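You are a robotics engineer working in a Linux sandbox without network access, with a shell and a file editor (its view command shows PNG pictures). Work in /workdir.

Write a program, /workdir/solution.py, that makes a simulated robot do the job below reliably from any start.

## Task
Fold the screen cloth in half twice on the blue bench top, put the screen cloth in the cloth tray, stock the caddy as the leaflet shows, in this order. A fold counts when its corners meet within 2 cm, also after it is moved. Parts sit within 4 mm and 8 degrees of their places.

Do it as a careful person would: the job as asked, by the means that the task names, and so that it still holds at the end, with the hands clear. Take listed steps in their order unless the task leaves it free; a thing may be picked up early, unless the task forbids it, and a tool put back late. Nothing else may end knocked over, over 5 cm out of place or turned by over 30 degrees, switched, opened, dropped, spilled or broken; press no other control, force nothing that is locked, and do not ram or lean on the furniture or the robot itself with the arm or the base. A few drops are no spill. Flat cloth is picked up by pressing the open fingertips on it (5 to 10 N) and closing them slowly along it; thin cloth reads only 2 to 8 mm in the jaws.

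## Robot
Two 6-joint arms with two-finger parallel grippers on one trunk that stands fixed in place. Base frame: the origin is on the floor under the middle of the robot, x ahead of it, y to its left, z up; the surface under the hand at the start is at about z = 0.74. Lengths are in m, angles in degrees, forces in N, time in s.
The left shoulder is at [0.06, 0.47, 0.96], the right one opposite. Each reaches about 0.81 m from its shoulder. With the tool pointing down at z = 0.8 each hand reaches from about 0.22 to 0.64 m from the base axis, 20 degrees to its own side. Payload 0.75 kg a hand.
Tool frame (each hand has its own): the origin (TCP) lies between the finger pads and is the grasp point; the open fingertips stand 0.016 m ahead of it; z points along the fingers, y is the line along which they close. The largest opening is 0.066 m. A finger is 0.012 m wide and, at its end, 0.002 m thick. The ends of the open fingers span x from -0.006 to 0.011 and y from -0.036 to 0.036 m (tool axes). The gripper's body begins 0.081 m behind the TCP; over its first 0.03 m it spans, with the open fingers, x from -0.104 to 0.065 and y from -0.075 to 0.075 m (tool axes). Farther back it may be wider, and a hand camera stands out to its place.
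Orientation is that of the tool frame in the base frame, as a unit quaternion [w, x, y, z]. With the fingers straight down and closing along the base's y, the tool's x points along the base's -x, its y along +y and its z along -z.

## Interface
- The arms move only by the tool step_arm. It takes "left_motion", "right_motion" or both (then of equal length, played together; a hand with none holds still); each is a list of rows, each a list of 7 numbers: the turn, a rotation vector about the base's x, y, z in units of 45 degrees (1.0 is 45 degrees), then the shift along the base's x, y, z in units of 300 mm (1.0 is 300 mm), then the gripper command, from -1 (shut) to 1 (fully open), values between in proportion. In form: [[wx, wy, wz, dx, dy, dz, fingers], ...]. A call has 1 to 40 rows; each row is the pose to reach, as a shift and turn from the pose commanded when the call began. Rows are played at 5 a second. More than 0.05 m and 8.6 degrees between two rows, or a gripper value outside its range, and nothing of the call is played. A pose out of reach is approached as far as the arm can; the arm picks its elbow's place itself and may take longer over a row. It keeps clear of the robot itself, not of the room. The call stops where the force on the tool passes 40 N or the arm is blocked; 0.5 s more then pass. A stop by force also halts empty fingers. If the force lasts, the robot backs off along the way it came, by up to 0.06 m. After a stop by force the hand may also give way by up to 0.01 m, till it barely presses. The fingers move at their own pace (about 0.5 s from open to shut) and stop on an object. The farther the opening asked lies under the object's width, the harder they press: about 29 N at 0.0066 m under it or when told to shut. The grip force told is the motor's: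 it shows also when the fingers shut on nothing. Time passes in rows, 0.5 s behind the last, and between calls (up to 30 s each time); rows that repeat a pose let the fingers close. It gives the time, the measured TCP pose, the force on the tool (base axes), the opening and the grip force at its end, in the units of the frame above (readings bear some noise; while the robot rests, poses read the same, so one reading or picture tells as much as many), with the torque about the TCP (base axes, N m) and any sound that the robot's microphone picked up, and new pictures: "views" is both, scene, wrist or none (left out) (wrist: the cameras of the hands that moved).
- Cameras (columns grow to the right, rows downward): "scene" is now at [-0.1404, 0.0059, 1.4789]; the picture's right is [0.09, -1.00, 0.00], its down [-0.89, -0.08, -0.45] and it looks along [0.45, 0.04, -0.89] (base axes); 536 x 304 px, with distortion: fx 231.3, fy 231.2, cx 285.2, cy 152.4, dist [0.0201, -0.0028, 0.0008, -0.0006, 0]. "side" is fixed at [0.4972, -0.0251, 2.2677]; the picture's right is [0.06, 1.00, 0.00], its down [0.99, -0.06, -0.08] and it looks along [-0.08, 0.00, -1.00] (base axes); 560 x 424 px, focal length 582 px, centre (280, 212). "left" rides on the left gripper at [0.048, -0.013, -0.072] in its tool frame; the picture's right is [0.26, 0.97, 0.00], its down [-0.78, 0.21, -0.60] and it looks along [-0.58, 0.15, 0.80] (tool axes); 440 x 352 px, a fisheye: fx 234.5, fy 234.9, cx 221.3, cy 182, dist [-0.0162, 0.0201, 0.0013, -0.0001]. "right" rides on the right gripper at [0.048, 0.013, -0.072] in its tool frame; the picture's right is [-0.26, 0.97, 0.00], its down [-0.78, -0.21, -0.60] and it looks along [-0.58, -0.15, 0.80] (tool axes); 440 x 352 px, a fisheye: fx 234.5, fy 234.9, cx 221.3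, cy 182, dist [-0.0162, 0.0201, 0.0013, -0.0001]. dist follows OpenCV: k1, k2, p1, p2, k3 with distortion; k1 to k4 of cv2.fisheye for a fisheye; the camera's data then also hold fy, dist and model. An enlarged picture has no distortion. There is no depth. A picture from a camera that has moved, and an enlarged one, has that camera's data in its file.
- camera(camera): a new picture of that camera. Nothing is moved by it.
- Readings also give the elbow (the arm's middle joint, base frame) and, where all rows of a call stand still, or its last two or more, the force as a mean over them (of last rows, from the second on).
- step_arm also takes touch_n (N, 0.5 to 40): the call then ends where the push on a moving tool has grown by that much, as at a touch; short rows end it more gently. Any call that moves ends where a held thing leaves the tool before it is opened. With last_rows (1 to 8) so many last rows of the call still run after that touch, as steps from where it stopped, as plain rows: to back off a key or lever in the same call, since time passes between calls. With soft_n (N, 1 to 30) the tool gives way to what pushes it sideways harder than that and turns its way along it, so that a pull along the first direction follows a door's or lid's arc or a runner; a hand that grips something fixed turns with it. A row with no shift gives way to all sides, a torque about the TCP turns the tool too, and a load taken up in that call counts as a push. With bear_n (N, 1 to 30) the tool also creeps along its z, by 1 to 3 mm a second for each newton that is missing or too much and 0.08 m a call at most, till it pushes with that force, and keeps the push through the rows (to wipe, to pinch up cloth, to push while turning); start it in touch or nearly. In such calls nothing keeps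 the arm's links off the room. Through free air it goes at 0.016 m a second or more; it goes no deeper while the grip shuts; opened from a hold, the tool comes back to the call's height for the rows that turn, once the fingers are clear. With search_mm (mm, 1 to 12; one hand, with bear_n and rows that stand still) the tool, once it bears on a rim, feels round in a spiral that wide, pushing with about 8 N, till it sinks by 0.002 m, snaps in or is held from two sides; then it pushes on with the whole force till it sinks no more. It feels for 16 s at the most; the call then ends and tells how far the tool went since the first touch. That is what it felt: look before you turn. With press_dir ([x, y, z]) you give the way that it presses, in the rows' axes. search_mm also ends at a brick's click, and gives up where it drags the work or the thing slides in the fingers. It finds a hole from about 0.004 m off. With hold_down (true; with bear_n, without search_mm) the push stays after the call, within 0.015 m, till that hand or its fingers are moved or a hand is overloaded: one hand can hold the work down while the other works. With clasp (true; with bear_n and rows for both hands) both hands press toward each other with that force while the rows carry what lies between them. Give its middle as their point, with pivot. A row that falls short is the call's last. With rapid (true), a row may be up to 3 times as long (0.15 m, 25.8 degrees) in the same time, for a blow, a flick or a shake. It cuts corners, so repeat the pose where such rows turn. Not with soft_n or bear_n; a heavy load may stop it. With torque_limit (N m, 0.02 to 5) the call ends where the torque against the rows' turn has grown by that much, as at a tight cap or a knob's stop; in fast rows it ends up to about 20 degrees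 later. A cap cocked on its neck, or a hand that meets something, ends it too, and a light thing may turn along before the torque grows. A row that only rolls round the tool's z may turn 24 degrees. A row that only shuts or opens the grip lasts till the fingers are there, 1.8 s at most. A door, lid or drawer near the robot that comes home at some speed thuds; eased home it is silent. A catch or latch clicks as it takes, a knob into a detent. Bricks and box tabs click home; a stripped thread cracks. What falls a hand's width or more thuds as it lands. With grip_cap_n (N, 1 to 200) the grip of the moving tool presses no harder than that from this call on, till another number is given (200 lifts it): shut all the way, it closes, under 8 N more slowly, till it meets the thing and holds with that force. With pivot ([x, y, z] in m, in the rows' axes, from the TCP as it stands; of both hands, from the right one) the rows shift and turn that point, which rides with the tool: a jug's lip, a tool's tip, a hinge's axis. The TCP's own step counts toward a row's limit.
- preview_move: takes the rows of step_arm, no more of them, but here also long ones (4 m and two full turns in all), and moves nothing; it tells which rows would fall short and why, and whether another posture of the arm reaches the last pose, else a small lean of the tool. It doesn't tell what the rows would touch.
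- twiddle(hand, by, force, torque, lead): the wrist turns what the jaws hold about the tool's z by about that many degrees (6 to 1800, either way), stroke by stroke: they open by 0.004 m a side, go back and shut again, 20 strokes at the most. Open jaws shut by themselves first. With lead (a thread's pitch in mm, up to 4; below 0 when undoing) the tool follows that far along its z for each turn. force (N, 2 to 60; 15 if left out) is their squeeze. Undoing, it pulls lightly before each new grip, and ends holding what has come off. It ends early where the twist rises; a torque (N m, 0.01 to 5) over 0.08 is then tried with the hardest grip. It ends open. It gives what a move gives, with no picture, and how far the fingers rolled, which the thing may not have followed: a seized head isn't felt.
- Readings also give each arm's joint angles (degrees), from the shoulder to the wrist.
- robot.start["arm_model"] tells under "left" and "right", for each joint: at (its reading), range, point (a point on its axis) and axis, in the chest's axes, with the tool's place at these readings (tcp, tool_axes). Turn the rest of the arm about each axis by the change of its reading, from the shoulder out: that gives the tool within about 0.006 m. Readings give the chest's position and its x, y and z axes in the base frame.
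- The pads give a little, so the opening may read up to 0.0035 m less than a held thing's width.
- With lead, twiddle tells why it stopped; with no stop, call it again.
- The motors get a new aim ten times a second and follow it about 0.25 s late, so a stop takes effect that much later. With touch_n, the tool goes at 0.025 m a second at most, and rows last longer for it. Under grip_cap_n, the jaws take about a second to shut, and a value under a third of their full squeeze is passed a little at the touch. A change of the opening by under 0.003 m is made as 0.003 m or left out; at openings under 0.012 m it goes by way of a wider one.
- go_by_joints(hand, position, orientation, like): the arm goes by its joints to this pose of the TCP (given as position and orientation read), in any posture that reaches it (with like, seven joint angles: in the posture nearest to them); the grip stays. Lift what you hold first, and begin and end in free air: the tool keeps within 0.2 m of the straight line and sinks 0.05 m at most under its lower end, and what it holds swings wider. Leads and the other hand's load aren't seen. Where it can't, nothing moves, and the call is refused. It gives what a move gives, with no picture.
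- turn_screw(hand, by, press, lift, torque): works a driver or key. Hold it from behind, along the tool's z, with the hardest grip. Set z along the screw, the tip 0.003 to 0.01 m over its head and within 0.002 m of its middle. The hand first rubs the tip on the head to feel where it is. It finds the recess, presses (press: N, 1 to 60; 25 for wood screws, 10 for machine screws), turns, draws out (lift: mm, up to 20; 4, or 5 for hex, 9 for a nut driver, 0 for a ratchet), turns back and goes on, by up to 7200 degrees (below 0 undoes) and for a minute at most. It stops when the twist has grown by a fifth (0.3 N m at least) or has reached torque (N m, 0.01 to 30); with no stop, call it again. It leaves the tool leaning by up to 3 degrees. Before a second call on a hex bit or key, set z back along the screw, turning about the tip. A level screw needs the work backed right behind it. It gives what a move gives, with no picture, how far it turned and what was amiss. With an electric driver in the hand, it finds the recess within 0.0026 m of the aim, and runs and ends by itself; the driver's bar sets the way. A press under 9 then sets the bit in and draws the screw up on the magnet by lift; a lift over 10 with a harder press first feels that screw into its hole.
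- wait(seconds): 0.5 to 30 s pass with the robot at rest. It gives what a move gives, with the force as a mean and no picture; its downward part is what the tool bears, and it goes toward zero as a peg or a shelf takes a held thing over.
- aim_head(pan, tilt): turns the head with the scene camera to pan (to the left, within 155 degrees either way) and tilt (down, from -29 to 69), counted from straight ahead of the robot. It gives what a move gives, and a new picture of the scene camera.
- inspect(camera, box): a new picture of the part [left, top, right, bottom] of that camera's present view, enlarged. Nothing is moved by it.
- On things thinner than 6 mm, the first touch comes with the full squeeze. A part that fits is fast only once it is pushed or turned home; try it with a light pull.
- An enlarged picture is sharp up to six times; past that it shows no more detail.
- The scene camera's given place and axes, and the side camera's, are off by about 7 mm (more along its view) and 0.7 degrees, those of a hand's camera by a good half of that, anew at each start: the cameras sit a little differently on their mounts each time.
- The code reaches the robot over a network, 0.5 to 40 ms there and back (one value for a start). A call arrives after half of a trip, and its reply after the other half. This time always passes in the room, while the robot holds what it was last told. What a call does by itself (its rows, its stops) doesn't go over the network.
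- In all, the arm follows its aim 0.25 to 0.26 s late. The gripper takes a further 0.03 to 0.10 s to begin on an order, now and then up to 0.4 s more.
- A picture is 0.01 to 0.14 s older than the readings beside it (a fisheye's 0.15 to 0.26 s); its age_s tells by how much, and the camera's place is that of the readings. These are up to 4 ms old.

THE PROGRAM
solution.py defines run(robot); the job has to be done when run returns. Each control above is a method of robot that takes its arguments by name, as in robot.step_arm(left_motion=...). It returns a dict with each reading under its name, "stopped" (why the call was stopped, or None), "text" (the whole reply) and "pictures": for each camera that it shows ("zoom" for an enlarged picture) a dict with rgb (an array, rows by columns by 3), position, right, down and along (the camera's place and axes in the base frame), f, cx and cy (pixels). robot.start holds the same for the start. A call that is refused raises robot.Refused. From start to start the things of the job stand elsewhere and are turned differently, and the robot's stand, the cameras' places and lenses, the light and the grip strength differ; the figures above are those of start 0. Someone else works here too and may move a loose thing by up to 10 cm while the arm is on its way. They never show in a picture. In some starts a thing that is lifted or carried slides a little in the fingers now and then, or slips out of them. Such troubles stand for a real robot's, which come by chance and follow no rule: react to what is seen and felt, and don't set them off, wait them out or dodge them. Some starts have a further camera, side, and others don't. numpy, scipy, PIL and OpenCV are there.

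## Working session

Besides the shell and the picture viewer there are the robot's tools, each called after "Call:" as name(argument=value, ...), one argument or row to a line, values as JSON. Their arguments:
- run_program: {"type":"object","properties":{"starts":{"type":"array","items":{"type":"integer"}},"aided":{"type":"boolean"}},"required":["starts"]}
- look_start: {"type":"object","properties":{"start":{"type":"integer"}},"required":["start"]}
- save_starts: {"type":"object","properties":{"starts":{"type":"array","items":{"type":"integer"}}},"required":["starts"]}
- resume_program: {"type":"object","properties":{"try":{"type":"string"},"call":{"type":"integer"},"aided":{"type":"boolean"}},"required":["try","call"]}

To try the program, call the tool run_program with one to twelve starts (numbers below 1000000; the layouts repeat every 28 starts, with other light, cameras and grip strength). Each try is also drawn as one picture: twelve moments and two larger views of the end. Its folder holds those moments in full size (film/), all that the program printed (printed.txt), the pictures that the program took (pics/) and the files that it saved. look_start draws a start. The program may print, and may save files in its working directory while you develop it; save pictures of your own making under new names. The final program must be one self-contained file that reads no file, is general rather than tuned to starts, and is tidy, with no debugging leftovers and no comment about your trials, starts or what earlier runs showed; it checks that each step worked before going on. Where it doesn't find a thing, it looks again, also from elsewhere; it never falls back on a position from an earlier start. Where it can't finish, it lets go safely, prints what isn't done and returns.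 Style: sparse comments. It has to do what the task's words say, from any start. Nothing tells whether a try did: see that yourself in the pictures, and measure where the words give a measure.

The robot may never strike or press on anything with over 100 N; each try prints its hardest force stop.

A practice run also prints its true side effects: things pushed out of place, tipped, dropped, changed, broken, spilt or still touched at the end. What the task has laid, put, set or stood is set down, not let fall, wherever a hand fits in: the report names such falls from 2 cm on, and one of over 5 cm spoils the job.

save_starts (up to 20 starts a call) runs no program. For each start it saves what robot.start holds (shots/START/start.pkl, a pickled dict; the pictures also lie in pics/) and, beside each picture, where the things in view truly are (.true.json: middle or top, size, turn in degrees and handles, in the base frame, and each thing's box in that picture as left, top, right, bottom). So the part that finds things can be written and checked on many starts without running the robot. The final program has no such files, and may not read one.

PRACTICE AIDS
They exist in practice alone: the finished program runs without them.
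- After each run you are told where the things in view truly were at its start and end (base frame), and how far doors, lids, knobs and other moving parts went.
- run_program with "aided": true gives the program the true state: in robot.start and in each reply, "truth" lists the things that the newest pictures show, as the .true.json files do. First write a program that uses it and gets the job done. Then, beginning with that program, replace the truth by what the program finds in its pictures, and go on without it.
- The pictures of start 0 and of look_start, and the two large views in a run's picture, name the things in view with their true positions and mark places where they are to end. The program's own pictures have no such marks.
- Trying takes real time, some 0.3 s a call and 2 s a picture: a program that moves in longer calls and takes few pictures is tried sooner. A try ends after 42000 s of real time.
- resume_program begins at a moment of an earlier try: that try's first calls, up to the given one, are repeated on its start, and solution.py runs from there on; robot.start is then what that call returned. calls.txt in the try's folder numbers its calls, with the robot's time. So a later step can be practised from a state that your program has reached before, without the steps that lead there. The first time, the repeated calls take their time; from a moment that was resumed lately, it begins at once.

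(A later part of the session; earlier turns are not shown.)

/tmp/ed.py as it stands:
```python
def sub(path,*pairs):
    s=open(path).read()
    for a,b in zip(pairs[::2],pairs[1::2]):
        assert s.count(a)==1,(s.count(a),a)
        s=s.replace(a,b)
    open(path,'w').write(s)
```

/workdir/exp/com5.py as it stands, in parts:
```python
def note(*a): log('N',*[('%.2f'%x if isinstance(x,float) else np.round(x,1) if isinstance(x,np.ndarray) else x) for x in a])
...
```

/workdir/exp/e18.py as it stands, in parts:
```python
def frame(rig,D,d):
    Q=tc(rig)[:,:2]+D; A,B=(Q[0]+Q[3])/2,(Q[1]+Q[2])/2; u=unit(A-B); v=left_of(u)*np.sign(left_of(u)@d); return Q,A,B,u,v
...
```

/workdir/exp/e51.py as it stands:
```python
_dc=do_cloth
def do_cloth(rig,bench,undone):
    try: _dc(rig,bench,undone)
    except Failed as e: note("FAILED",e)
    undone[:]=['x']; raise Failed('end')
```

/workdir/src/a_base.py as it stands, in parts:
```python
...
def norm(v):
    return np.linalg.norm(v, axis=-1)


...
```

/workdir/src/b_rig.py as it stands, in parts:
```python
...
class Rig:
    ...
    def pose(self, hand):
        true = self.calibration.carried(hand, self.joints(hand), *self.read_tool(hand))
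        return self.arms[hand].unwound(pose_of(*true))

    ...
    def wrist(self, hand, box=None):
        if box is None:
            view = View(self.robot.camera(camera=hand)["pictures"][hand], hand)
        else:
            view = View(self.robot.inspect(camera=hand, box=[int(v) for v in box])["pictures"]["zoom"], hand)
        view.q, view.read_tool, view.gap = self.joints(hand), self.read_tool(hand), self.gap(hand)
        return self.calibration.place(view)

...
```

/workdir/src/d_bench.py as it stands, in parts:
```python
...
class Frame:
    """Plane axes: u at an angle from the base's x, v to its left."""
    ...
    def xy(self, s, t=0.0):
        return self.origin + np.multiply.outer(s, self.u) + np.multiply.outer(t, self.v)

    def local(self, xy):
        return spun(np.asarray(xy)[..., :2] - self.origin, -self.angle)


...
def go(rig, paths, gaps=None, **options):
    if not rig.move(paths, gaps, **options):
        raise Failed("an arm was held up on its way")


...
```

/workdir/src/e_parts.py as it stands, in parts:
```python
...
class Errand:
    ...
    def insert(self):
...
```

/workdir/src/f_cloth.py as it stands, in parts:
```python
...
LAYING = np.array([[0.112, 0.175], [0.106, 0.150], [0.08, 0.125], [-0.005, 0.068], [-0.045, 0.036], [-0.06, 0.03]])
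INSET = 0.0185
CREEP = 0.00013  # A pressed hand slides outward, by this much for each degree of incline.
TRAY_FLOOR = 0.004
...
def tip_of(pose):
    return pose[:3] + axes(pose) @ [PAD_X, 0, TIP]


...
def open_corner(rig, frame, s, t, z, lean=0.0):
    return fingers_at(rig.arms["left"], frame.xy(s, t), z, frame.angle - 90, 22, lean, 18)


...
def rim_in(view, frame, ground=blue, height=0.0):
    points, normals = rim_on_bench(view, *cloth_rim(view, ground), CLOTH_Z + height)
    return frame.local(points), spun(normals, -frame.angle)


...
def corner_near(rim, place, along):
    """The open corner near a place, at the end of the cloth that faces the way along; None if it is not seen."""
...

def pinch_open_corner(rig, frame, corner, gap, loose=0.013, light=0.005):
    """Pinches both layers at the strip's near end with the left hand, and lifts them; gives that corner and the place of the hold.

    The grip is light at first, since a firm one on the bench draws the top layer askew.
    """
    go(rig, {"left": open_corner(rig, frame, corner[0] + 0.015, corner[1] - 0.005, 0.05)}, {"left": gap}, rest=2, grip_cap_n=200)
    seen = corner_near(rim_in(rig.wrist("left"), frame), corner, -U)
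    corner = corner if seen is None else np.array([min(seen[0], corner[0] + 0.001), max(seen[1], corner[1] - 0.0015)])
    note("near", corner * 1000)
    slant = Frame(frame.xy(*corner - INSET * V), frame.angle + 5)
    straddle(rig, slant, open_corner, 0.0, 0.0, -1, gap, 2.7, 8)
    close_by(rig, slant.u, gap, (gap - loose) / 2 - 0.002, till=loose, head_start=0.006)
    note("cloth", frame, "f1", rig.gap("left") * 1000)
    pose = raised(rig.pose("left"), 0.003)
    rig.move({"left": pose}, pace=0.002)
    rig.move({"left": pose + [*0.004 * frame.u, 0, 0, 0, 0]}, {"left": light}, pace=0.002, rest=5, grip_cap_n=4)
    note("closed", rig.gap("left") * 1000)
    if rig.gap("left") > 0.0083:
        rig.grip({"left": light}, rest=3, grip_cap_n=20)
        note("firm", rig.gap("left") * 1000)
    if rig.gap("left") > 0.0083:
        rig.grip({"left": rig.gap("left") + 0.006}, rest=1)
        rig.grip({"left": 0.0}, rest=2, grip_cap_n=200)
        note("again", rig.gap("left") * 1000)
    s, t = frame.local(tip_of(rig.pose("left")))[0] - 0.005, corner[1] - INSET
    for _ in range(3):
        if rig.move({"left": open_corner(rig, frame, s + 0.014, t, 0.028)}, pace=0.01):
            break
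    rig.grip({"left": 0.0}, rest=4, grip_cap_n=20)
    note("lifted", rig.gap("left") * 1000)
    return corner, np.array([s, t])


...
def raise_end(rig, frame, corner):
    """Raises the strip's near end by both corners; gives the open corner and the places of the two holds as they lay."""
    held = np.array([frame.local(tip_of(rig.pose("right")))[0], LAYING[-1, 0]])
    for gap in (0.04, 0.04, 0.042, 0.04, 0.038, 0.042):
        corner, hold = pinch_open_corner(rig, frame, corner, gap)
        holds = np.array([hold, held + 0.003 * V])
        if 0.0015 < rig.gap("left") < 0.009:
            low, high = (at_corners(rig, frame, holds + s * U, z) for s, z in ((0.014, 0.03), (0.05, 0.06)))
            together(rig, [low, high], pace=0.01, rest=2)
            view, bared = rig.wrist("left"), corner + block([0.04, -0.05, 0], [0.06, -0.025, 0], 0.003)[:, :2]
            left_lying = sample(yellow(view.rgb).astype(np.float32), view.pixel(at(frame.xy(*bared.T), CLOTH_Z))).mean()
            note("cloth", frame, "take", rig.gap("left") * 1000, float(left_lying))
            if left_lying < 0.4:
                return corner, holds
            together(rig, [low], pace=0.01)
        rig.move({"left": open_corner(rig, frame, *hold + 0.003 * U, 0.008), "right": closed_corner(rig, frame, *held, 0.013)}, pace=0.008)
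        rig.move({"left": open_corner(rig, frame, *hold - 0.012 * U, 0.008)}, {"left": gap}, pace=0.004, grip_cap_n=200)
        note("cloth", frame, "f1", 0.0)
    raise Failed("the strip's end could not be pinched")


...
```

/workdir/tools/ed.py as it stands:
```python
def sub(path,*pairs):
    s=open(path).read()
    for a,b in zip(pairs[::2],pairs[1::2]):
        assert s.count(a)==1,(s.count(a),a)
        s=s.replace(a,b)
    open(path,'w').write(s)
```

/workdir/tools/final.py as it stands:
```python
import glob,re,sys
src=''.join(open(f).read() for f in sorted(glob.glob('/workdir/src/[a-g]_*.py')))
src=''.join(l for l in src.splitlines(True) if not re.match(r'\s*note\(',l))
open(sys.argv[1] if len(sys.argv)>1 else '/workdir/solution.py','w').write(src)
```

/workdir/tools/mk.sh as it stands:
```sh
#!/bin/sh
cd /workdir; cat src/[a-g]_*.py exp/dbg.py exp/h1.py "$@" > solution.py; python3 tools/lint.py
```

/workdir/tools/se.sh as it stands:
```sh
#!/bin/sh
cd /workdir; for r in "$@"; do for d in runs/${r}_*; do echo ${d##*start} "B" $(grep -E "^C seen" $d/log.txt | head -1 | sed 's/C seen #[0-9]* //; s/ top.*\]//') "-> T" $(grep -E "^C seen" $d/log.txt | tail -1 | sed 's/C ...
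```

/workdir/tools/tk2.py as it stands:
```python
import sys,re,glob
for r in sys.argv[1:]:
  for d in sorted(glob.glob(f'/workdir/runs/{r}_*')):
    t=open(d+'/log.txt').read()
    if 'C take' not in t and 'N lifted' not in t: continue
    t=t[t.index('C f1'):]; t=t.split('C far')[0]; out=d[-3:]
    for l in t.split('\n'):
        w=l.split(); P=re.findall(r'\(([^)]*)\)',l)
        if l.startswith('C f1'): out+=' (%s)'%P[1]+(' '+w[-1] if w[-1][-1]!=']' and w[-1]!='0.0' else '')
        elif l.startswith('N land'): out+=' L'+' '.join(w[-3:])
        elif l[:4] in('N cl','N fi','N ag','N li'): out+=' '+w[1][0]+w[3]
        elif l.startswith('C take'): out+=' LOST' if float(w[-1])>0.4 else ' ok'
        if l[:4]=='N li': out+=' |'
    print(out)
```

```bash
cd /workdir && cp src/f_cloth.py old/f_cloth_292.py && python3 - <<'E'
import sys; sys.path.insert(0,'tools')
from ed import sub
sub('src/f_cloth.py',
'''INSET = 0.0185
''','',
'''def pinch_open_corner(rig, frame, corner, gap, loose=0.013, light=0.005):
    """Pinches both layers at the strip's near end with the left hand, and lifts them; gives that corner and the place of the hold.

    The grip is light at first, since a firm one on the bench draws the top layer askew.
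    """
    go(rig, {"left": open_corner(rig, frame, corner[0] + 0.015, corner[1] - 0.005, 0.05)}, {"left": gap}, rest=2, grip_cap_n=200)
    seen = corner_near(rim_in(rig.wrist("left"), frame), corner, -U)
    corner = corner if seen is None else np.array([min(seen[0], corner[0] + 0.001), max(seen[1], corner[1] - 0.0015)])
    note("near", corner * 1000)
    slant = Frame(frame.xy(*corner - INSET * V), frame.angle + 5)
''',
'''def see_near_corner(rig, frame, corner):
    """The strip's near open corner from close by, and how far inside it to pinch, going by the lower layer's corner that juts out."""
    go(rig, {"left": open_corner(rig, frame, corner[0] + 0.015, corner[1] - 0.005, 0.05)}, {"left": 0.04}, rest=2, grip_cap_n=200)
    rim = rim_in(rig.wrist("left"), frame)
    seen = corner_near(rim, corner, -U)
    corner = corner if seen is None else np.array([min(seen[0], corner[0] + 0.001), max(seen[1], corner[1] - 0.0015)])
    lower = max(rim[0][norm(rim[0] - corner) < 0.016] - corner, key=lambda point: point @ [-1, 0.22], default=-0.007 * V)
    note("near", corner * 1000, float(lower[1] * 1000))
    return corner, np.clip(0.0097 - lower[1], 0.0135, 0.02)


def pinch_open_corner(rig, frame, end, t, gap, loose=0.013, light=0.005):
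    """Pinches both layers at the strip's near end with the left hand, and lifts them; gives the place of the hold.

    The grip is light at first, since a firm one on the bench draws the top layer askew.
    """
    slant = Frame(frame.xy(end, t), frame.angle + 5)
''',
'''    s, t = frame.local(tip_of(rig.pose("left")))[0] - 0.005, corner[1] - INSET
''','''    s = frame.local(tip_of(rig.pose("left")))[0] - 0.005
''',
'''    return corner, np.array([s, t])
''','''    return np.array([s, t])
''',
'''    for gap in (0.04, 0.04, 0.042, 0.04, 0.038, 0.042):
        corner, hold = pinch_open_corner(rig, frame, corner, gap)
''','''    corner, inset = see_near_corner(rig, frame, corner)
    for gap in (0.04, 0.04, 0.042, 0.04, 0.038, 0.042):
        hold = pinch_open_corner(rig, frame, *corner - inset * V, gap)
''',
'''        note("cloth", frame, "f1", 0.0)
''','''        note("cloth", frame, "f1", 0.0)
        corner, _ = see_near_corner(rig, frame, corner)
''')
E
tools/mk.sh exp/e51.py
```

```text
(no output)
```

Call:
run_program(
  starts=[551,506,532,552,555,556,558,559,560,561,563,564],
  aided=true,
)

```text
start 551: the program ran to its end; ended at 240 s after 158 calls; force stops 0; side effects: none; picture: runs/297_start551/film.png
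truly, at the start (base frame, m): screen cloth middle [0.407, 0.12, 0.741], its own corners [[0.243, 0.253, 0.741], [0.273, -0.043, 0.741], [0.57, -0.008, 0.742], [0.539, 0.279, 0.741]], 100% lying open; blue bench top top [0.585, 0.075, 0.74], turned -90.0 degrees; cloth tray inside top [0.435, 0.41, 0.744], turned -90.0 degrees; cleaning caddy middle [0.554, -0.308, 0.754], turned -65.0 degrees; solvent bottle middle [0.398, -0.307, 0.793], turned 50.0 degrees; screen spray middle [0.264, -0.337, 0.794], turned -171.0 degrees; finger cot tube middle [0.329, -0.388, 0.775], turned 166.0 degrees; air blower middle [0.293, -0.264, 0.794], turned 148.0 degrees; swab tube middle [0.291, -0.1, 0.783], turned -156.0 degrees; lens brush middle [0.447, -0.135, 0.78], turned -152.0 degrees; inspection torch middle [0.368, -0.442, 0.782], turned 43.0 degrees; sticker tub middle [0.385, -0.114, 0.769], turned -142.0 degrees; leaflet middle [0.774, -0.225, 0.873], turned -90.0 degrees; cloth tray middle [0.435, 0.41, 0.752], turned -90.0 degrees
truly, at the end (base frame, m): screen cloth middle [0.434, 0.429, 0.748], its own corners [[0.5, 0.355, 0.747], [0.497, 0.353, 0.755], [0.496, 0.357, 0.76], [0.497, 0.358, 0.745]], 26% lying open; blue bench top top [0.585, 0.075, 0.74], turned -90.0 degrees; cloth tray inside top [0.435, 0.41, 0.744], turned -90.0 degrees; cleaning caddy middle [0.554, -0.308, 0.754], turned -65.0 degrees; solvent bottle middle [0.398, -0.307, 0.793], turned 50.0 degrees; screen spray middle [0.264, -0.337, 0.794], turned -171.0 degrees; finger cot tube middle [0.329, -0.388, 0.775], turned 166.0 degrees; air blower middle [0.293, -0.264, 0.794], turned 148.0 degrees; swab tube middle [0.291, -0.1, 0.783], turned -156.0 degrees; lens brush middle [0.447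, -0.135, 0.78], turned -152.0 degrees; inspection torch middle [0.368, -0.442, 0.782], turned 43.0 degrees; sticker tub middle [0.385, -0.114, 0.769], turned -142.0 degrees; cloth tray middle [0.435, 0.41, 0.752], turned -90.0 degrees; red lead middle [0.392, -0.865, 0.742]; red power plug middle [0.54, -0.83, 0.745], turned -90.0 degrees
Stopped: end. Not done: x.

start 506: the program ran to its end; ended at 240 s after 163 calls; force stops 0; side effects: none; picture: runs/297_start506/film.png
truly, at the start (base frame, m): screen cloth middle [0.481, -0.008, 0.741], its own corners [[0.313, 0.12, 0.741], [0.352, -0.175, 0.741], [0.647, -0.131, 0.742], [0.608, 0.155, 0.741]], 100% lying open; blue bench top top [0.585, -0.025, 0.74], turned -90.0 degrees; cloth tray inside top [0.435, 0.31, 0.744], turned -90.0 degrees; cleaning caddy middle [0.577, -0.279, 0.754], turned -90.0 degrees; solvent bottle middle [0.414, -0.362, 0.793], turned -158.0 degrees; screen spray middle [0.302, -0.279, 0.794], turned 130.0 degrees; finger cot tube middle [0.563, -0.492, 0.775], turned -1.0 degrees; air blower middle [0.291, -0.413, 0.794], turned 99.0 degrees; swab tube middle [0.467, -0.485, 0.783], turned -121.0 degrees; lens brush middle [0.429, -0.276, 0.78], turned -69.0 degrees; inspection torch middle [0.362, -0.579, 0.782], turned 43.0 degrees; sticker tub middle [0.374, -0.206, 0.769], turned -63.0 degrees; cloth tray middle [0.435, 0.31, 0.752], turned -90.0 degrees
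truly, at the end (base frame, m): screen cloth middle [0.431, 0.319, 0.748], its own corners [[0.502, 0.255, 0.746], [0.502, 0.247, 0.756], [0.503, 0.249, 0.759], [0.493, 0.254, 0.745]], 25% lying open; blue bench top top [0.585, -0.025, 0.74], turned -90.0 degrees; cloth tray inside top [0.435, 0.31, 0.744], turned -90.0 degrees; cleaning caddy middle [0.577, -0.279, 0.754], turned -90.0 degrees; solvent bottle middle [0.414, -0.362, 0.793], turned -158.0 degrees; screen spray middle [0.302, -0.279, 0.794], turned 130.0 degrees; finger cot tube middle [0.563, -0.492, 0.775], turned -1.0 degrees; air blower middle [0.291, -0.413, 0.794], turned 99.0 degrees; swab tube middle [0.467, -0.485, 0.783], turned -121.0 degrees; lens brush middle [0.429, -0.276, 0.78], turned -69.0 degrees; inspection torch middle [0.362, -0.579, 0.782], turned 43.0 degrees; sticker tub middle [0.374, -0.206, 0.769], turned -63.0 degrees; cloth tray middle [0.435, 0.31, 0.752], turned -90.0 degrees
Stopped: end. Not done: x.

start 532: the program ran to its end; ended at 275 s after 179 calls; force stops 0; side effects: none; picture: runs/297_start532/film.png
truly, at the start (base frame, m): screen cloth middle [0.464, 0.05, 0.741], its own corners [[0.311, 0.196, 0.741], [0.317, -0.102, 0.741], [0.616, -0.091, 0.742], [0.608, 0.198, 0.741]], 100% lying open; blue bench top top [0.585, 0.025, 0.74], turned -90.0 degrees; cloth tray inside top [0.435, 0.36, 0.744], turned -90.0 degrees; cleaning caddy middle [0.556, -0.33, 0.754], turned -74.0 degrees; solvent bottle middle [0.334, -0.441, 0.793], turned -14.0 degrees; screen spray middle [0.368, -0.203, 0.794], turned -9.0 degrees; finger cot tube middle [0.37, -0.274, 0.775], turned 73.0 degrees; air blower middle [0.42, -0.138, 0.794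], turned -169.0 degrees; swab tube middle [0.403, -0.399, 0.783], turned 125.0 degrees; lens brush middle [0.353, -0.151, 0.78], turned 36.0 degrees; inspection torch middle [0.256, -0.43, 0.782], turned -157.0 degrees; sticker tub middle [0.292, -0.26, 0.769], turned 70.0 degrees; cloth tray middle [0.435, 0.36, 0.752], turned -90.0 degrees
truly, at the end (base frame, m): screen cloth middle [0.431, 0.373, 0.748], its own corners [[0.504, 0.303, 0.746], [0.5, 0.299, 0.756], [0.503, 0.315, 0.76], [0.498, 0.307, 0.745]], 25% lying open; blue bench top top [0.585, 0.025, 0.74], turned -90.0 degrees; cloth tray inside top [0.435, 0.36, 0.744], turned -90.0 degrees; cleaning caddy middle [0.556, -0.33, 0.754], turned -74.0 degrees; solvent bottle middle [0.334, -0.441, 0.793], turned -14.0 degrees; screen spray middle [0.368, -0.203, 0.794], turned -9.0 degrees; finger cot tube middle [0.37, -0.274, 0.775], turned 73.0 degrees; air blower middle [0.272, -0.171, 0.794], turned -161.0 degrees; swab tube middle [0.403, -0.399, 0.783], turned 125.0 degrees; lens brush middle [0.353, -0.151, 0.78], turned 36.0 degrees; inspection torch middle [0.256, -0.43, 0.782], turned -157.0 degrees; sticker tub middle [0.292, -0.26, 0.769], turned 70.0 degrees; cloth tray middle [0.435, 0.36, 0.752], turned -90.0 degrees; red lead middle [0.392, -0.915, 0.742]
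Stopped: end. Not done: x.

start 552: the program ran to its end; ended at 238 s after 159 calls; force stops 0; side effects: none; picture: runs/297_start552/film.png
truly, at the start (base frame, m): screen cloth middle [0.37, 0.07, 0.741], its own corners [[0.224, 0.223, 0.741], [0.217, -0.075, 0.741], [0.515, -0.077, 0.742], [0.52, 0.211, 0.741]], 100% lying open; blue bench top top [0.535, 0.025, 0.74], turned -90.0 degrees; cloth tray inside top [0.385, 0.36, 0.744], turned -90.0 degrees; cleaning caddy middle [0.467, -0.262, 0.754], turned 93.0 degrees; solvent bottle middle [0.257, -0.424, 0.793], turned 174.0 degrees; screen spray middle [0.313, -0.15, 0.794], turned 85.0 degrees; finger cot tube middle [0.232, -0.357, 0.775], turned 167.0 degrees; air blower middle [0.338, -0.209, 0.794], turned -83.0 degrees; swab tube middle [0.231, -0.295, 0.783], turned 140.0 degrees; lens brush middle [0.286, -0.298, 0.78], turned 160.0 degrees; inspection torch middle [0.346, -0.378, 0.782], turned -127.0 degrees; sticker tub middle [0.342, -0.321, 0.769], turned -13.0 degrees; leaflet middle [0.695, -0.257, 0.873], turned -85.0 degrees; cloth tray middle [0.385, 0.36, 0.752], turned -90.0 degrees
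truly, at the end (base frame, m): screen cloth middle [0.384, 0.381, 0.748], its own corners [[0.448, 0.304, 0.747], [0.444, 0.303, 0.754], [0.443, 0.309, 0.76], [0.445, 0.308, 0.745]], 26% lying open; blue bench top top [0.535, 0.025, 0.74], turned -90.0 degrees; cloth tray inside top [0.385, 0.36, 0.744], turned -90.0 degrees; cleaning caddy middle [0.467, -0.262, 0.754], turned 93.0 degrees; solvent bottle middle [0.257, -0.424, 0.793], turned 174.0 degrees; screen spray middle [0.313, -0.15, 0.794], turned 85.0 degrees; finger cot tube middle [0.232, -0.357, 0.775], turned 167.0 degrees; air blower middle [0.338, -0.209, 0.794], turned -83.0 degrees; swab tube middle [0.231, -0.295, 0.783], turned 140.0 degrees; lens brush middle [0.286, -0.298, 0.78], turned 160.0 degrees; inspection torch middle [0.346, -0.378, 0.782], turned -127.0 degrees; sticker tub middle [0.342, -0.321, 0.769], turned -13.0 degrees; cloth tray middle [0.385, 0.36, 0.752], turned -90.0 degrees; red lead middle [0.342, -0.915, 0.742]; red power plug middle [0.49, -0.88, 0.745], turned -90.0 degrees
Stopped: end. Not done: x.

start 555: the program ran to its end; ended at 279 s after 175 calls; force stops 0; side effects: none; picture: runs/297_start555/film.png
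truly, at the start (base frame, m): screen cloth middle [0.463, 0.1, 0.741], its own corners [[0.305, 0.24, 0.741], [0.322, -0.057, 0.741], [0.62, -0.035, 0.742], [0.601, 0.253, 0.741]], 100% lying open; blue bench top top [0.585, 0.075, 0.74], turned -90.0 degrees; cloth tray inside top [0.435, 0.41, 0.744], turned -90.0 degrees; cleaning caddy middle [0.56, -0.219, 0.754], turned 105.0 degrees; solvent bottle middle [0.43, -0.216, 0.793], turned 84.0 degrees; screen spray middle [0.321, -0.357, 0.794], turned -140.0 degrees; finger cot tube middle [0.31, -0.087, 0.775], turned 83.0 degrees; air blower middle [0.494, -0.399, 0.794], turned 152.0 degrees; swab tube middle [0.383, -0.084, 0.783], turned 72.0 degrees; lens brush middle [0.408, -0.307, 0.78], turned 135.0 degrees; inspection torch middle [0.321, -0.161, 0.782], turned -132.0 degrees; sticker tub middle [0.354, -0.228, 0.769], turned 41.0 degrees; cloth tray middle [0.435, 0.41, 0.752], turned -90.0 degrees
truly, at the end (base frame, m): screen cloth middle [0.431, 0.427, 0.748], its own corners [[0.502, 0.355, 0.746], [0.499, 0.355, 0.758], [0.497, 0.361, 0.76], [0.496, 0.358, 0.745]], 25% lying open; blue bench top top [0.585, 0.075, 0.74], turned -90.0 degrees; cloth tray inside top [0.435, 0.41, 0.744], turned -90.0 degrees; cleaning caddy middle [0.56, -0.219, 0.754], turned 105.0 degrees; solvent bottle middle [0.43, -0.216, 0.793], turned 84.0 degrees; screen spray middle [0.321, -0.357, 0.794], turned -140.0 degrees; finger cot tube middle [0.31, -0.087, 0.775], turned 83.0 degrees; air blower middle [0.494, -0.399, 0.794], turned 152.0 degrees; swab tube middle [0.276, -0.276, 0.783], turned 70.0 degrees; lens brush middle [0.408, -0.307, 0.78], turned 135.0 degrees; inspection torch middle [0.321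, -0.161, 0.782], turned -132.0 degrees; sticker tub middle [0.354, -0.228, 0.769], turned 41.0 degrees; cloth tray middle [0.435, 0.41, 0.752], turned -90.0 degrees; red lead middle [0.392, -0.865, 0.742]; red power plug middle [0.54, -0.83, 0.745], turned -90.0 degrees
Stopped: end. Not done: x.

start 556: the program ran to its end; ended at 241 s after 158 calls; force stops 0; side effects: none; picture: runs/297_start556/film.png
truly, at the start (base frame, m): screen cloth middle [0.418, 0.116, 0.741], its own corners [[0.252, 0.246, 0.741], [0.287, -0.049, 0.741], [0.583, -0.01, 0.742], [0.547, 0.277, 0.741]], 100% lying open; blue bench top top [0.585, 0.075, 0.74], turned -90.0 degrees; cloth tray inside top [0.435, 0.41, 0.744], turned -90.0 degrees; cleaning caddy middle [0.517, -0.223, 0.754], turned -94.0 degrees; solvent bottle middle [0.41, -0.301, 0.793], turned -176.0 degrees; screen spray middle [0.412, -0.143, 0.794], turned -85.0 degrees; finger cot tube middle [0.569, -0.433, 0.775], turned 115.0 degrees; air blower middle [0.313, -0.419, 0.794], turned 12.0 degrees; swab tube middle [0.369, -0.078, 0.783], turned -89.0 degrees; lens brush middle [0.303, -0.341, 0.78], turned 135.0 degrees; inspection torch middle [0.428, -0.394, 0.782], turned -139.0 degrees; sticker tub middle [0.309, -0.232, 0.769], turned 37.0 degrees; leaflet middle [0.778, -0.218, 0.873], turned -95.0 degrees; cloth tray middle [0.435, 0.41, 0.752], turned -90.0 degrees
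truly, at the end (base frame, m): screen cloth middle [0.432, 0.421, 0.748], its own corners [[0.504, 0.35, 0.747], [0.5, 0.347, 0.756], [0.502, 0.361, 0.76], [0.498, 0.352, 0.745]], 25% lying open; blue bench top top [0.585, 0.075, 0.74], turned -90.0 degrees; cloth tray inside top [0.435, 0.41, 0.744], turned -90.0 degrees; cleaning caddy middle [0.517, -0.223, 0.754], turned -94.0 degrees; solvent bottle middle [0.41, -0.301, 0.793], turned -176.0 degrees; screen spray middle [0.412, -0.143, 0.794], turned -85.0 degrees; finger cot tube middle [0.569, -0.433, 0.775], turned 115.0 degrees; air blower middle [0.313, -0.419, 0.794], turned 12.0 degrees; swab tube middle [0.369, -0.078, 0.783], turned -89.0 degrees; lens brush middle [0.303, -0.341, 0.78], turned 135.0 degrees; inspection torch middle [0.428, -0.394, 0.782], turned -139.0 degrees; sticker tub middle [0.309, -0.232, 0.769], turned 37.0 degrees; cloth tray middle [0.435, 0.41, 0.752], turned -90.0 degrees; red lead middle [0.392, -0.865, 0.742]; red power plug middle [0.54, -0.83, 0.745], turned -90.0 degrees
Stopped: end. Not done: x.

start 558: the program ran to its end; ended at 247 s after 164 calls; force stops 0; side effects: none; picture: runs/297_start558/film.png
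truly, at the start (base frame, m): screen cloth middle [0.482, 0.06, 0.741], its own corners [[0.323, 0.198, 0.741], [0.343, -0.098, 0.741], [0.64, -0.073, 0.742], [0.619, 0.214, 0.741]], 100% lying open; blue bench top top [0.635, 0.025, 0.74], turned -90.0 degrees; cloth tray inside top [0.485, 0.36, 0.744], turned -90.0 degrees; cleaning caddy middle [0.604, -0.38, 0.754], turned 75.0 degrees; solvent bottle middle [0.412, -0.305, 0.793], turned 83.0 degrees; screen spray middle [0.472, -0.381, 0.794], turned 127.0 degrees; finger cot tube middle [0.458, -0.194, 0.775], turned 31.0 degrees; air blower middle [0.422, -0.475, 0.794], turned -167.0 degrees; swab tube middle [0.301, -0.421, 0.783], turned -62.0 degrees; lens brush middle [0.645, -0.109, 0.78], turned 153.0 degrees; inspection torch middle [0.476, -0.254, 0.782], turned -149.0 degrees; sticker tub middle [0.372, -0.154, 0.769], turned 71.0 degrees; cloth tray middle [0.485, 0.36, 0.752], turned -90.0 degrees
truly, at the end (base frame, m): screen cloth middle [0.481, 0.377, 0.748], its own corners [[0.55, 0.304, 0.747], [0.546, 0.304, 0.754], [0.544, 0.308, 0.76], [0.549, 0.309, 0.745]], 25% lying open; blue bench top top [0.635, 0.025, 0.74], turned -90.0 degrees; cloth tray inside top [0.485, 0.36, 0.744], turned -90.0 degrees; cleaning caddy middle [0.604, -0.38, 0.754], turned 75.0 degrees; solvent bottle middle [0.412, -0.305, 0.793], turned 83.0 degrees; screen spray middle [0.472, -0.381, 0.794], turned 127.0 degrees; finger cot tube middle [0.458, -0.194, 0.775], turned 31.0 degrees; air blower middle [0.422, -0.475, 0.794], turned -167.0 degrees; swab tube middle [0.301, -0.421, 0.783], turned -62.0 degrees; lens brush middle [0.645, -0.109, 0.78], turned 153.0 degrees; inspection torch middle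 [0.476, -0.254, 0.782], turned -149.0 degrees; sticker tub middle [0.372, -0.154, 0.769], turned 71.0 degrees; cloth tray middle [0.485, 0.36, 0.752], turned -90.0 degrees
Stopped: end. Not done: x.

start 559: the program ran to its end; ended at 238 s after 160 calls; force stops 0; side effects: none; picture: runs/297_start559/film.png
truly, at the start (base frame, m): screen cloth middle [0.394, 0.067, 0.741], its own corners [[0.219, 0.186, 0.741], [0.274, -0.107, 0.741], [0.567, -0.047, 0.742], [0.512, 0.236, 0.741]], 100% lying open; blue bench top top [0.535, 0.025, 0.74], turned -90.0 degrees; cloth tray inside top [0.385, 0.36, 0.744], turned -90.0 degrees; cleaning caddy middle [0.486, -0.272, 0.754], turned -84.0 degrees; solvent bottle middle [0.353, -0.366, 0.793], turned -72.0 degrees; screen spray middle [0.224, -0.494, 0.794], turned -83.0 degrees; finger cot tube middle [0.303, -0.444, 0.775], turned 75.0 degrees; air blower middle [0.4, -0.517, 0.794], turned 96.0 degrees; swab tube middle [0.355, -0.255, 0.783], turned -151.0 degrees; lens brush middle [0.351, -0.315, 0.78], turned 90.0 degrees; inspection torch middle [0.328, -0.171, 0.782], turned 86.0 degrees; sticker tub middle [0.22, -0.246, 0.769], turned -54.0 degrees
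truly, at the end (base frame, m): screen cloth middle [0.385, 0.382, 0.748], its own corners [[0.455, 0.31, 0.747], [0.453, 0.31, 0.757], [0.452, 0.314, 0.76], [0.45, 0.314, 0.745]], 27% lying open; blue bench top top [0.535, 0.025, 0.74], turned -90.0 degrees; cloth tray inside top [0.385, 0.36, 0.744], turned -90.0 degrees; cleaning caddy middle [0.486, -0.272, 0.754], turned -84.0 degrees; solvent bottle middle [0.353, -0.366, 0.793], turned -72.0 degrees; screen spray middle [0.224, -0.494, 0.794], turned -83.0 degrees; finger cot tube middle [0.303, -0.444, 0.775], turned 75.0 degrees; air blower middle [0.4, -0.517, 0.794], turned 96.0 degrees; swab tube middle [0.355, -0.255, 0.783], turned -151.0 degrees; lens brush middle [0.351, -0.315, 0.78], turned 90.0 degrees; inspection torch middle [0.328, -0.171, 0.782], turned 86.0 degrees; sticker tub middle [0.22, -0.246, 0.769], turned -54.0 degrees; cloth tray middle [0.385, 0.36, 0.752], turned -90.0 degrees; red lead middle [0.342, -0.915, 0.742]; red power plug middle [0.49, -0.88, 0.745], turned -90.0 degrees
Stopped: end. Not done: x.

start 560: the program ran to its end; ended at 271 s after 170 calls; force stops 0; side effects: none; picture: runs/297_start560/film.png
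truly, at the start (base frame, m): screen cloth middle [0.464, 0.05, 0.741], its own corners [[0.311, 0.196, 0.741], [0.317, -0.102, 0.741], [0.616, -0.091, 0.742], [0.608, 0.198, 0.741]], 100% lying open; blue bench top top [0.585, 0.025, 0.74], turned -90.0 degrees; cloth tray inside top [0.435, 0.36, 0.744], turned -90.0 degrees; cleaning caddy middle [0.556, -0.33, 0.754], turned -74.0 degrees; solvent bottle middle [0.334, -0.441, 0.793], turned -14.0 degrees; screen spray middle [0.368, -0.203, 0.794], turned -9.0 degrees; finger cot tube middle [0.37, -0.274, 0.775], turned 73.0 degrees; air blower middle [0.42, -0.138, 0.794], turned -169.0 degrees; swab tube middle [0.403, -0.399, 0.783], turned 125.0 degrees; lens brush middle [0.353, -0.151, 0.78], turned 36.0 degrees; inspection torch middle [0.256, -0.43, 0.782], turned -157.0 degrees; sticker tub middle [0.292, -0.26, 0.769], turned 70.0 degrees; cloth tray middle [0.435, 0.36, 0.752], turned -90.0 degrees; leaflet middle [0.813, -0.264, 0.873], turned -88.0 degrees
truly, at the end (base frame, m): screen cloth middle [0.43, 0.384, 0.748], its own corners [[0.499, 0.311, 0.747], [0.495, 0.309, 0.756], [0.493, 0.314, 0.759], [0.495, 0.315, 0.745]], 26% lying open; blue bench top top [0.585, 0.025, 0.74], turned -90.0 degrees; cloth tray inside top [0.435, 0.36, 0.744], turned -90.0 degrees; cleaning caddy middle [0.556, -0.33, 0.754], turned -74.0 degrees; solvent bottle middle [0.334, -0.441, 0.793], turned -14.0 degrees; screen spray middle [0.368, -0.203, 0.794], turned -9.0 degrees; finger cot tube middle [0.37, -0.274, 0.775], turned 73.0 degrees; air blower middle [0.321, -0.346, 0.794], turned 174.0 degrees; swab tube middle [0.403, -0.399, 0.783], turned 125.0 degrees; lens brush middle [0.353, -0.151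, 0.78], turned 36.0 degrees; inspection torch middle [0.256, -0.43, 0.782], turned -157.0 degrees; sticker tub middle [0.292, -0.26, 0.769], turned 70.0 degrees; cloth tray middle [0.435, 0.36, 0.752], turned -90.0 degrees; red lead middle [0.392, -0.915, 0.742]
Stopped: end. Not done: x.

start 561: the program ran to its end; ended at 239 s after 161 calls; force stops 0; side effects: none; picture: runs/297_start561/film.png
truly, at the start (base frame, m): screen cloth middle [0.454, 0.068, 0.741], its own corners [[0.282, 0.191, 0.741], [0.33, -0.103, 0.741], [0.624, -0.05, 0.742], [0.576, 0.234, 0.741]], 100% lying open; blue bench top top [0.585, 0.025, 0.74], turned -90.0 degrees; cloth tray inside top [0.435, 0.36, 0.744], turned -90.0 degrees; cleaning caddy middle [0.59, -0.249, 0.754], turned -90.0 degrees; solvent bottle middle [0.393, -0.485, 0.793], turned -72.0 degrees; screen spray middle [0.276, -0.143, 0.794], turned -8.0 degrees; finger cot tube middle [0.443, -0.18, 0.775], turned 6.0 degrees; air blower middle [0.414, -0.249, 0.794], turned -133.0 degrees; swab tube middle [0.472, -0.348, 0.783], turned 159.0 degrees; lens brush middle [0.32, -0.318, 0.78], turned 58.0 degrees; inspection torch middle [0.305, -0.407, 0.782], turned 4.0 degrees; sticker tub middle [0.323, -0.252, 0.769], turned -159.0 degrees; cloth tray middle [0.435, 0.36, 0.752], turned -90.0 degrees
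truly, at the end (base frame, m): screen cloth middle [0.436, 0.374, 0.748], its own corners [[0.503, 0.299, 0.747], [0.499, 0.3, 0.758], [0.499, 0.303, 0.761], [0.502, 0.303, 0.745]], 26% lying open; blue bench top top [0.585, 0.025, 0.74], turned -90.0 degrees; cloth tray inside top [0.435, 0.36, 0.744], turned -90.0 degrees; cleaning caddy middle [0.59, -0.249, 0.754], turned -90.0 degrees; solvent bottle middle [0.393, -0.485, 0.793], turned -72.0 degrees; screen spray middle [0.276, -0.143, 0.794], turned -8.0 degrees; finger cot tube middle [0.443, -0.18, 0.775], turned 6.0 degrees; air blower middle [0.414, -0.249, 0.794], turned -133.0 degrees; swab tube middle [0.472, -0.348, 0.783], turned 159.0 degrees; lens brush middle [0.32, -0.318, 0.78], turned 58.0 degrees; inspection torch middle [0.305, -0.407, 0.782], turned 4.0 degrees; sticker tub middle [0.323, -0.252, 0.769], turned -159.0 degrees; cloth tray middle [0.435, 0.36, 0.752], turned -90.0 degrees; red lead middle [0.392, -0.915, 0.742]
Stopped: end. Not done: x.

start 563: the program ran to its end; ended at 249 s after 165 calls; force stops 0; side effects: none; picture: runs/297_start563/film.png
truly, at the start (base frame, m): screen cloth middle [0.457, 0.018, 0.741], its own corners [[0.303, 0.163, 0.741], [0.311, -0.135, 0.741], [0.61, -0.122, 0.742], [0.6, 0.167, 0.741]], 100% lying open; blue bench top top [0.585, -0.025, 0.74], turned -90.0 degrees; cloth tray inside top [0.435, 0.31, 0.744], turned -90.0 degrees; cleaning caddy middle [0.546, -0.325, 0.754], turned -91.0 degrees; solvent bottle middle [0.39, -0.497, 0.793], turned -140.0 degrees; screen spray middle [0.364, -0.224, 0.794], turned -172.0 degrees; finger cot tube middle [0.261, -0.328, 0.775], turned -76.0 degrees; air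 blower middle [0.297, -0.207, 0.794], turned 120.0 degrees; swab tube middle [0.43, -0.283, 0.783], turned -7.0 degrees; lens brush middle [0.446, -0.42, 0.78], turned -14.0 degrees; inspection torch middle [0.323, -0.293, 0.782], turned -31.0 degrees; sticker tub middle [0.348, -0.408, 0.769], turned 25.0 degrees; cloth tray middle [0.435, 0.31, 0.752], turned -90.0 degrees
truly, at the end (base frame, m): screen cloth middle [0.44, 0.327, 0.748], its own corners [[0.514, 0.26, 0.747], [0.512, 0.259, 0.757], [0.512, 0.266, 0.76], [0.511, 0.265, 0.745]], 25% lying open; blue bench top top [0.585, -0.025, 0.74], turned -90.0 degrees; cloth tray inside top [0.435, 0.31, 0.744], turned -90.0 degrees; cleaning caddy middle [0.546, -0.325, 0.754], turned -91.0 degrees; solvent bottle middle [0.39, -0.497, 0.793], turned -140.0 degrees; screen spray middle [0.364, -0.224, 0.794], turned -172.0 degrees; finger cot tube middle [0.261, -0.328, 0.775], turned -76.0 degrees; air blower middle [0.297, -0.207, 0.794], turned 120.0 degrees; swab tube middle [0.43, -0.283, 0.783], turned -7.0 degrees; lens brush middle [0.446, -0.42, 0.78], turned -14.0 degrees; inspection torch middle [0.323, -0.293, 0.782], turned -31.0 degrees; sticker tub middle [0.348, -0.408, 0.769], turned 25.0 degrees; cloth tray middle [0.435, 0.31, 0.752], turned -90.0 degrees
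Stopped: end. Not done: x.

start 564: the program ran to its end; ended at 299 s after 188 calls; force stops 0; side effects: none; picture: runs/297_start564/film.png
truly, at the start (base frame, m): screen cloth middle [0.408, 0.162, 0.741], its own corners [[0.249, 0.301, 0.741], [0.268, 0.004, 0.741], [0.566, 0.028, 0.742], [0.545, 0.316, 0.741]], 100% lying open; blue bench top top [0.535, 0.125, 0.74], turned -90.0 degrees; cloth tray inside top [0.385, 0.46, 0.744], turned -90.0 degrees; cleaning caddy middle [0.465, -0.237, 0.754], turned -92.0 degrees; solvent bottle middle [0.212, -0.112, 0.793], turned -21.0 degrees; screen spray middle [0.48, -0.032, 0.794], turned -90.0 degrees; finger cot tube middle [0.293, -0.414, 0.775], turned 147.0 degrees; air blower middle [0.338, -0.203, 0.794], turned -84.0 degrees; swab tube middle [0.289, -0.329, 0.783], turned 60.0 degrees; lens brush middle [0.314, -0.14, 0.78], turned -93.0 degrees; inspection torch middle [0.256, -0.038, 0.782], turned 156.0 degrees; sticker tub middle [0.225, -0.371, 0.769], turned -43.0 degrees; leaflet middle [0.702, -0.089, 0.873], turned -78.0 degrees; cloth tray middle [0.385, 0.46, 0.752], turned -90.0 degrees
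truly, at the end (base frame, m): screen cloth middle [0.384, 0.483, 0.748], its own corners [[0.454, 0.411, 0.746], [0.448, 0.409, 0.756], [0.449, 0.413, 0.759], [0.449, 0.413, 0.745]], 26% lying open; blue bench top top [0.535, 0.125, 0.74], turned -90.0 degrees; cloth tray inside top [0.385, 0.46, 0.744], turned -90.0 degrees; cleaning caddy middle [0.465, -0.237, 0.754], turned -92.0 degrees; solvent bottle middle [0.212, -0.112, 0.793], turned -21.0 degrees; screen spray middle [0.555, -0.428, 0.794], turned -131.0 degrees; finger cot tube middle [0.293, -0.414, 0.775], turned 147.0 degrees; air blower middle [0.338, -0.203, 0.794], turned -84.0 degrees; swab tube middle [0.289, -0.329, 0.783], turned 60.0 degrees; lens brush middle [0.314, -0.14, 0.78], turned -93.0 degrees; inspection torch middle [0.382, -0.438, 0.782], turned 98.0 degrees; sticker tub middle [0.225, -0.371, 0.769], turned -43.0 degrees; cloth tray middle [0.385, 0.46, 0.752], turned -90.0 degrees; red lead middle [0.342, -0.815, 0.742]; red power plug middle [0.49, -0.78, 0.745], turned -90.0 degrees; red usb plug middle [0.488, -0.85, 0.744], turned -90.0 degrees
Stopped: end. Not done: x.
```

```bash
cd /workdir && python3 tools/tk2.py 297; tools/se.sh 297; grep -h "N near" runs/297_*/log.txt | awk '{printf "%s ", $NF}'
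```

```text
506 (2 6 2) LNone 3.8 3.2 (-7 3 7) 12.4 c6.9 l5.1 | ok
532 (3 9 2) LNone 3.9 3.3 (-3 7 7) 10.6 c6.8 l4.9 | ok
551 (3 3 1) LNone 3.1 2.9 (-2 1 13) 12.8 c10.7 f7.8 l7.9 | ok
552 (2 3 2) LNone 4.4 3.2 (-3 1 15) 11.8 c8.5 f8.1 l7.8 | ok
555 (4 6 2) LNone 4.4 3.3 (-4 6 4) 12.3 c5.1 l4.2 | ok
556 (4 7 2) LNone 4.7 3.0 (-5 5 9) 13.2 c6.0 l4.3 | ok
558 (4 6 2) LNone 3.2 3.1 (-3 4 11) 12.5 c9.9 f7.0 l7.0 | ok
559 (2 1 2) LNone 4.1 3.2 (-3 1 12) 12.5 c9.8 f8.6 a4.0 l3.8 | ok
560 (3 5 2) LNone 4.4 3.2 (-4 4 8) 11.5 c6.9 l4.8 | ok
561 (2 2 2) LNone 3.7 3.2 (-3 0 12) 12.2 c11.2 f8.6 a5.8 l4.2 | ok
563 (3 2 2) LNone 3.0 3.1 (-3 1 11) 12.5 c10.7 f7.5 l4.4 | ok
564 (3 5 2) LNone 3.6 3.0 (-3 3 11) 13.3 c6.1 l4.3 | ok
506 B (2 10 1) (10 7 11) (5 5 14) max 16 3.8 2.9 -> T (-1 9 1) (7 9 11) (5 10 14) max 18 2.3 3.3 D0
532 B (3 7 1) (12 2 11) (4 -1 14) max 16 6.8 7.0 -> T (4 6 1) (8 2 11) (-8 5 15) max 18 4.1 12.4 D0
551 B (5 3 2) (12 1 10) (5 0 15) max 16 3.3 4.2 -> T (3 3 2) (5 -0 10) (1 -1 15) max 15 2.0 2.7 D0
552 B (3 6 2) (10 4 10) (1 3 15) max 15 4.8 5.7 -> T (4 3 2) (5 -1 9) (-1 -2 15) max 15 2.9 4.2 D0
555 B (-0 10 0) (7 7 14) (1 1 15) max 18 5.0 5.9 -> T (3 6 1) (3 3 13) (-3 1 15) max 16 3.0 5.3 D0
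556 B (1 9 1) (10 5 11) (2 0 15) max 17 6.8 7.1 -> T (2 6 2) (5 2 11) (-9 4 15) max 18 4.1 9.7 D0
558 B (4 5 2) (12 0 9) (7 -5 15) max 17 4.0 8.3 -> T (5 1 2) (5 -3 9) (1 -5 15) max 16 2.4 6.1 D0
559 B (4 7 2) (10 4 12) (7 1 14) max 16 5.0 3.3 -> T (4 5 2) (4 3 12) (-0 2 15) max 15 3.0 3.0 D0
560 B (4 8 1) (15 5 12) (9 0 16) max 20 7.8 5.3 -> T (4 4 2) (6 0 11) (1 -2 14) max 14 4.7 3.9 D0
561 B (4 4 2) (6 -1 17) (2 -3 19) max 19 0.0 6.4 -> T (4 1 2) (3 -3 13) (-0 -3 16) max 16 0.0 6.4 D0
563 B (5 4 2) (15 2 12) (8 0 15) max 19 8.8 3.5 -> T (5 3 2) (6 1 12) (-1 1 15) max 15 5.3 4.9 D0
564 B (5 6 1) (14 1 11) (7 0 13) max 18 9.8 2.8 -> T (2 5 1) (4 -1 11) (0 0 14) max 14 5.9 3.0 D0
-10.0 -9.4 -5.1 -3.5 -10.3 -10.5 -7.4 -3.9 -7.2 -4.3 -3.9 -7.1 
```

```bash
cd /workdir && python3 tools/final.py && python3 tools/lint.py && cp solution.py sol_298.py && wc solution.py && cat tools/cm.py tools/pm.py
```

```text
 1824 11470 91480 solution.py
"""corner distances: lines 'start [[..]]' on stdin"""
import sys,numpy as np
for l in sys.stdin:
    k,c=l.split(' ',1); c=np.array(eval(c))*1000; D=c[:,None]-c
    L=(c[:3]-c[3])@np.array([[0,1,0],[-1,0,0],[0,0,1]])
    print(k,'3D %.1f 2D %.1f'%(np.linalg.norm(D,axis=2).max(),np.linalg.norm(D[...,:2],axis=2).max()),' '.join('(%d %d %d)'%tuple(np.round(r)) for r in L))
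"""part offsets: lines 'start cx cy yaw x y x y ...' (mm; solvent spray cots blower swab brush torch sticker)"""
import sys,numpy as np
H=np.array([[u,v] for v in (31,-34.5) for u in (-88.2,-28.9,25.4,86.65)])
for l in sys.stdin:
    k,cx,cy,yaw,*p=map(float,l.split()); a=np.radians(yaw); R=np.array([[np.cos(a),-np.sin(a)],[np.sin(a),np.cos(a)]])
    d=np.linalg.norm((np.reshape(p,(8,2))-[cx,cy])@R-H,axis=1); print(int(k),d.round(1),'max %.1f'%d.max())
```

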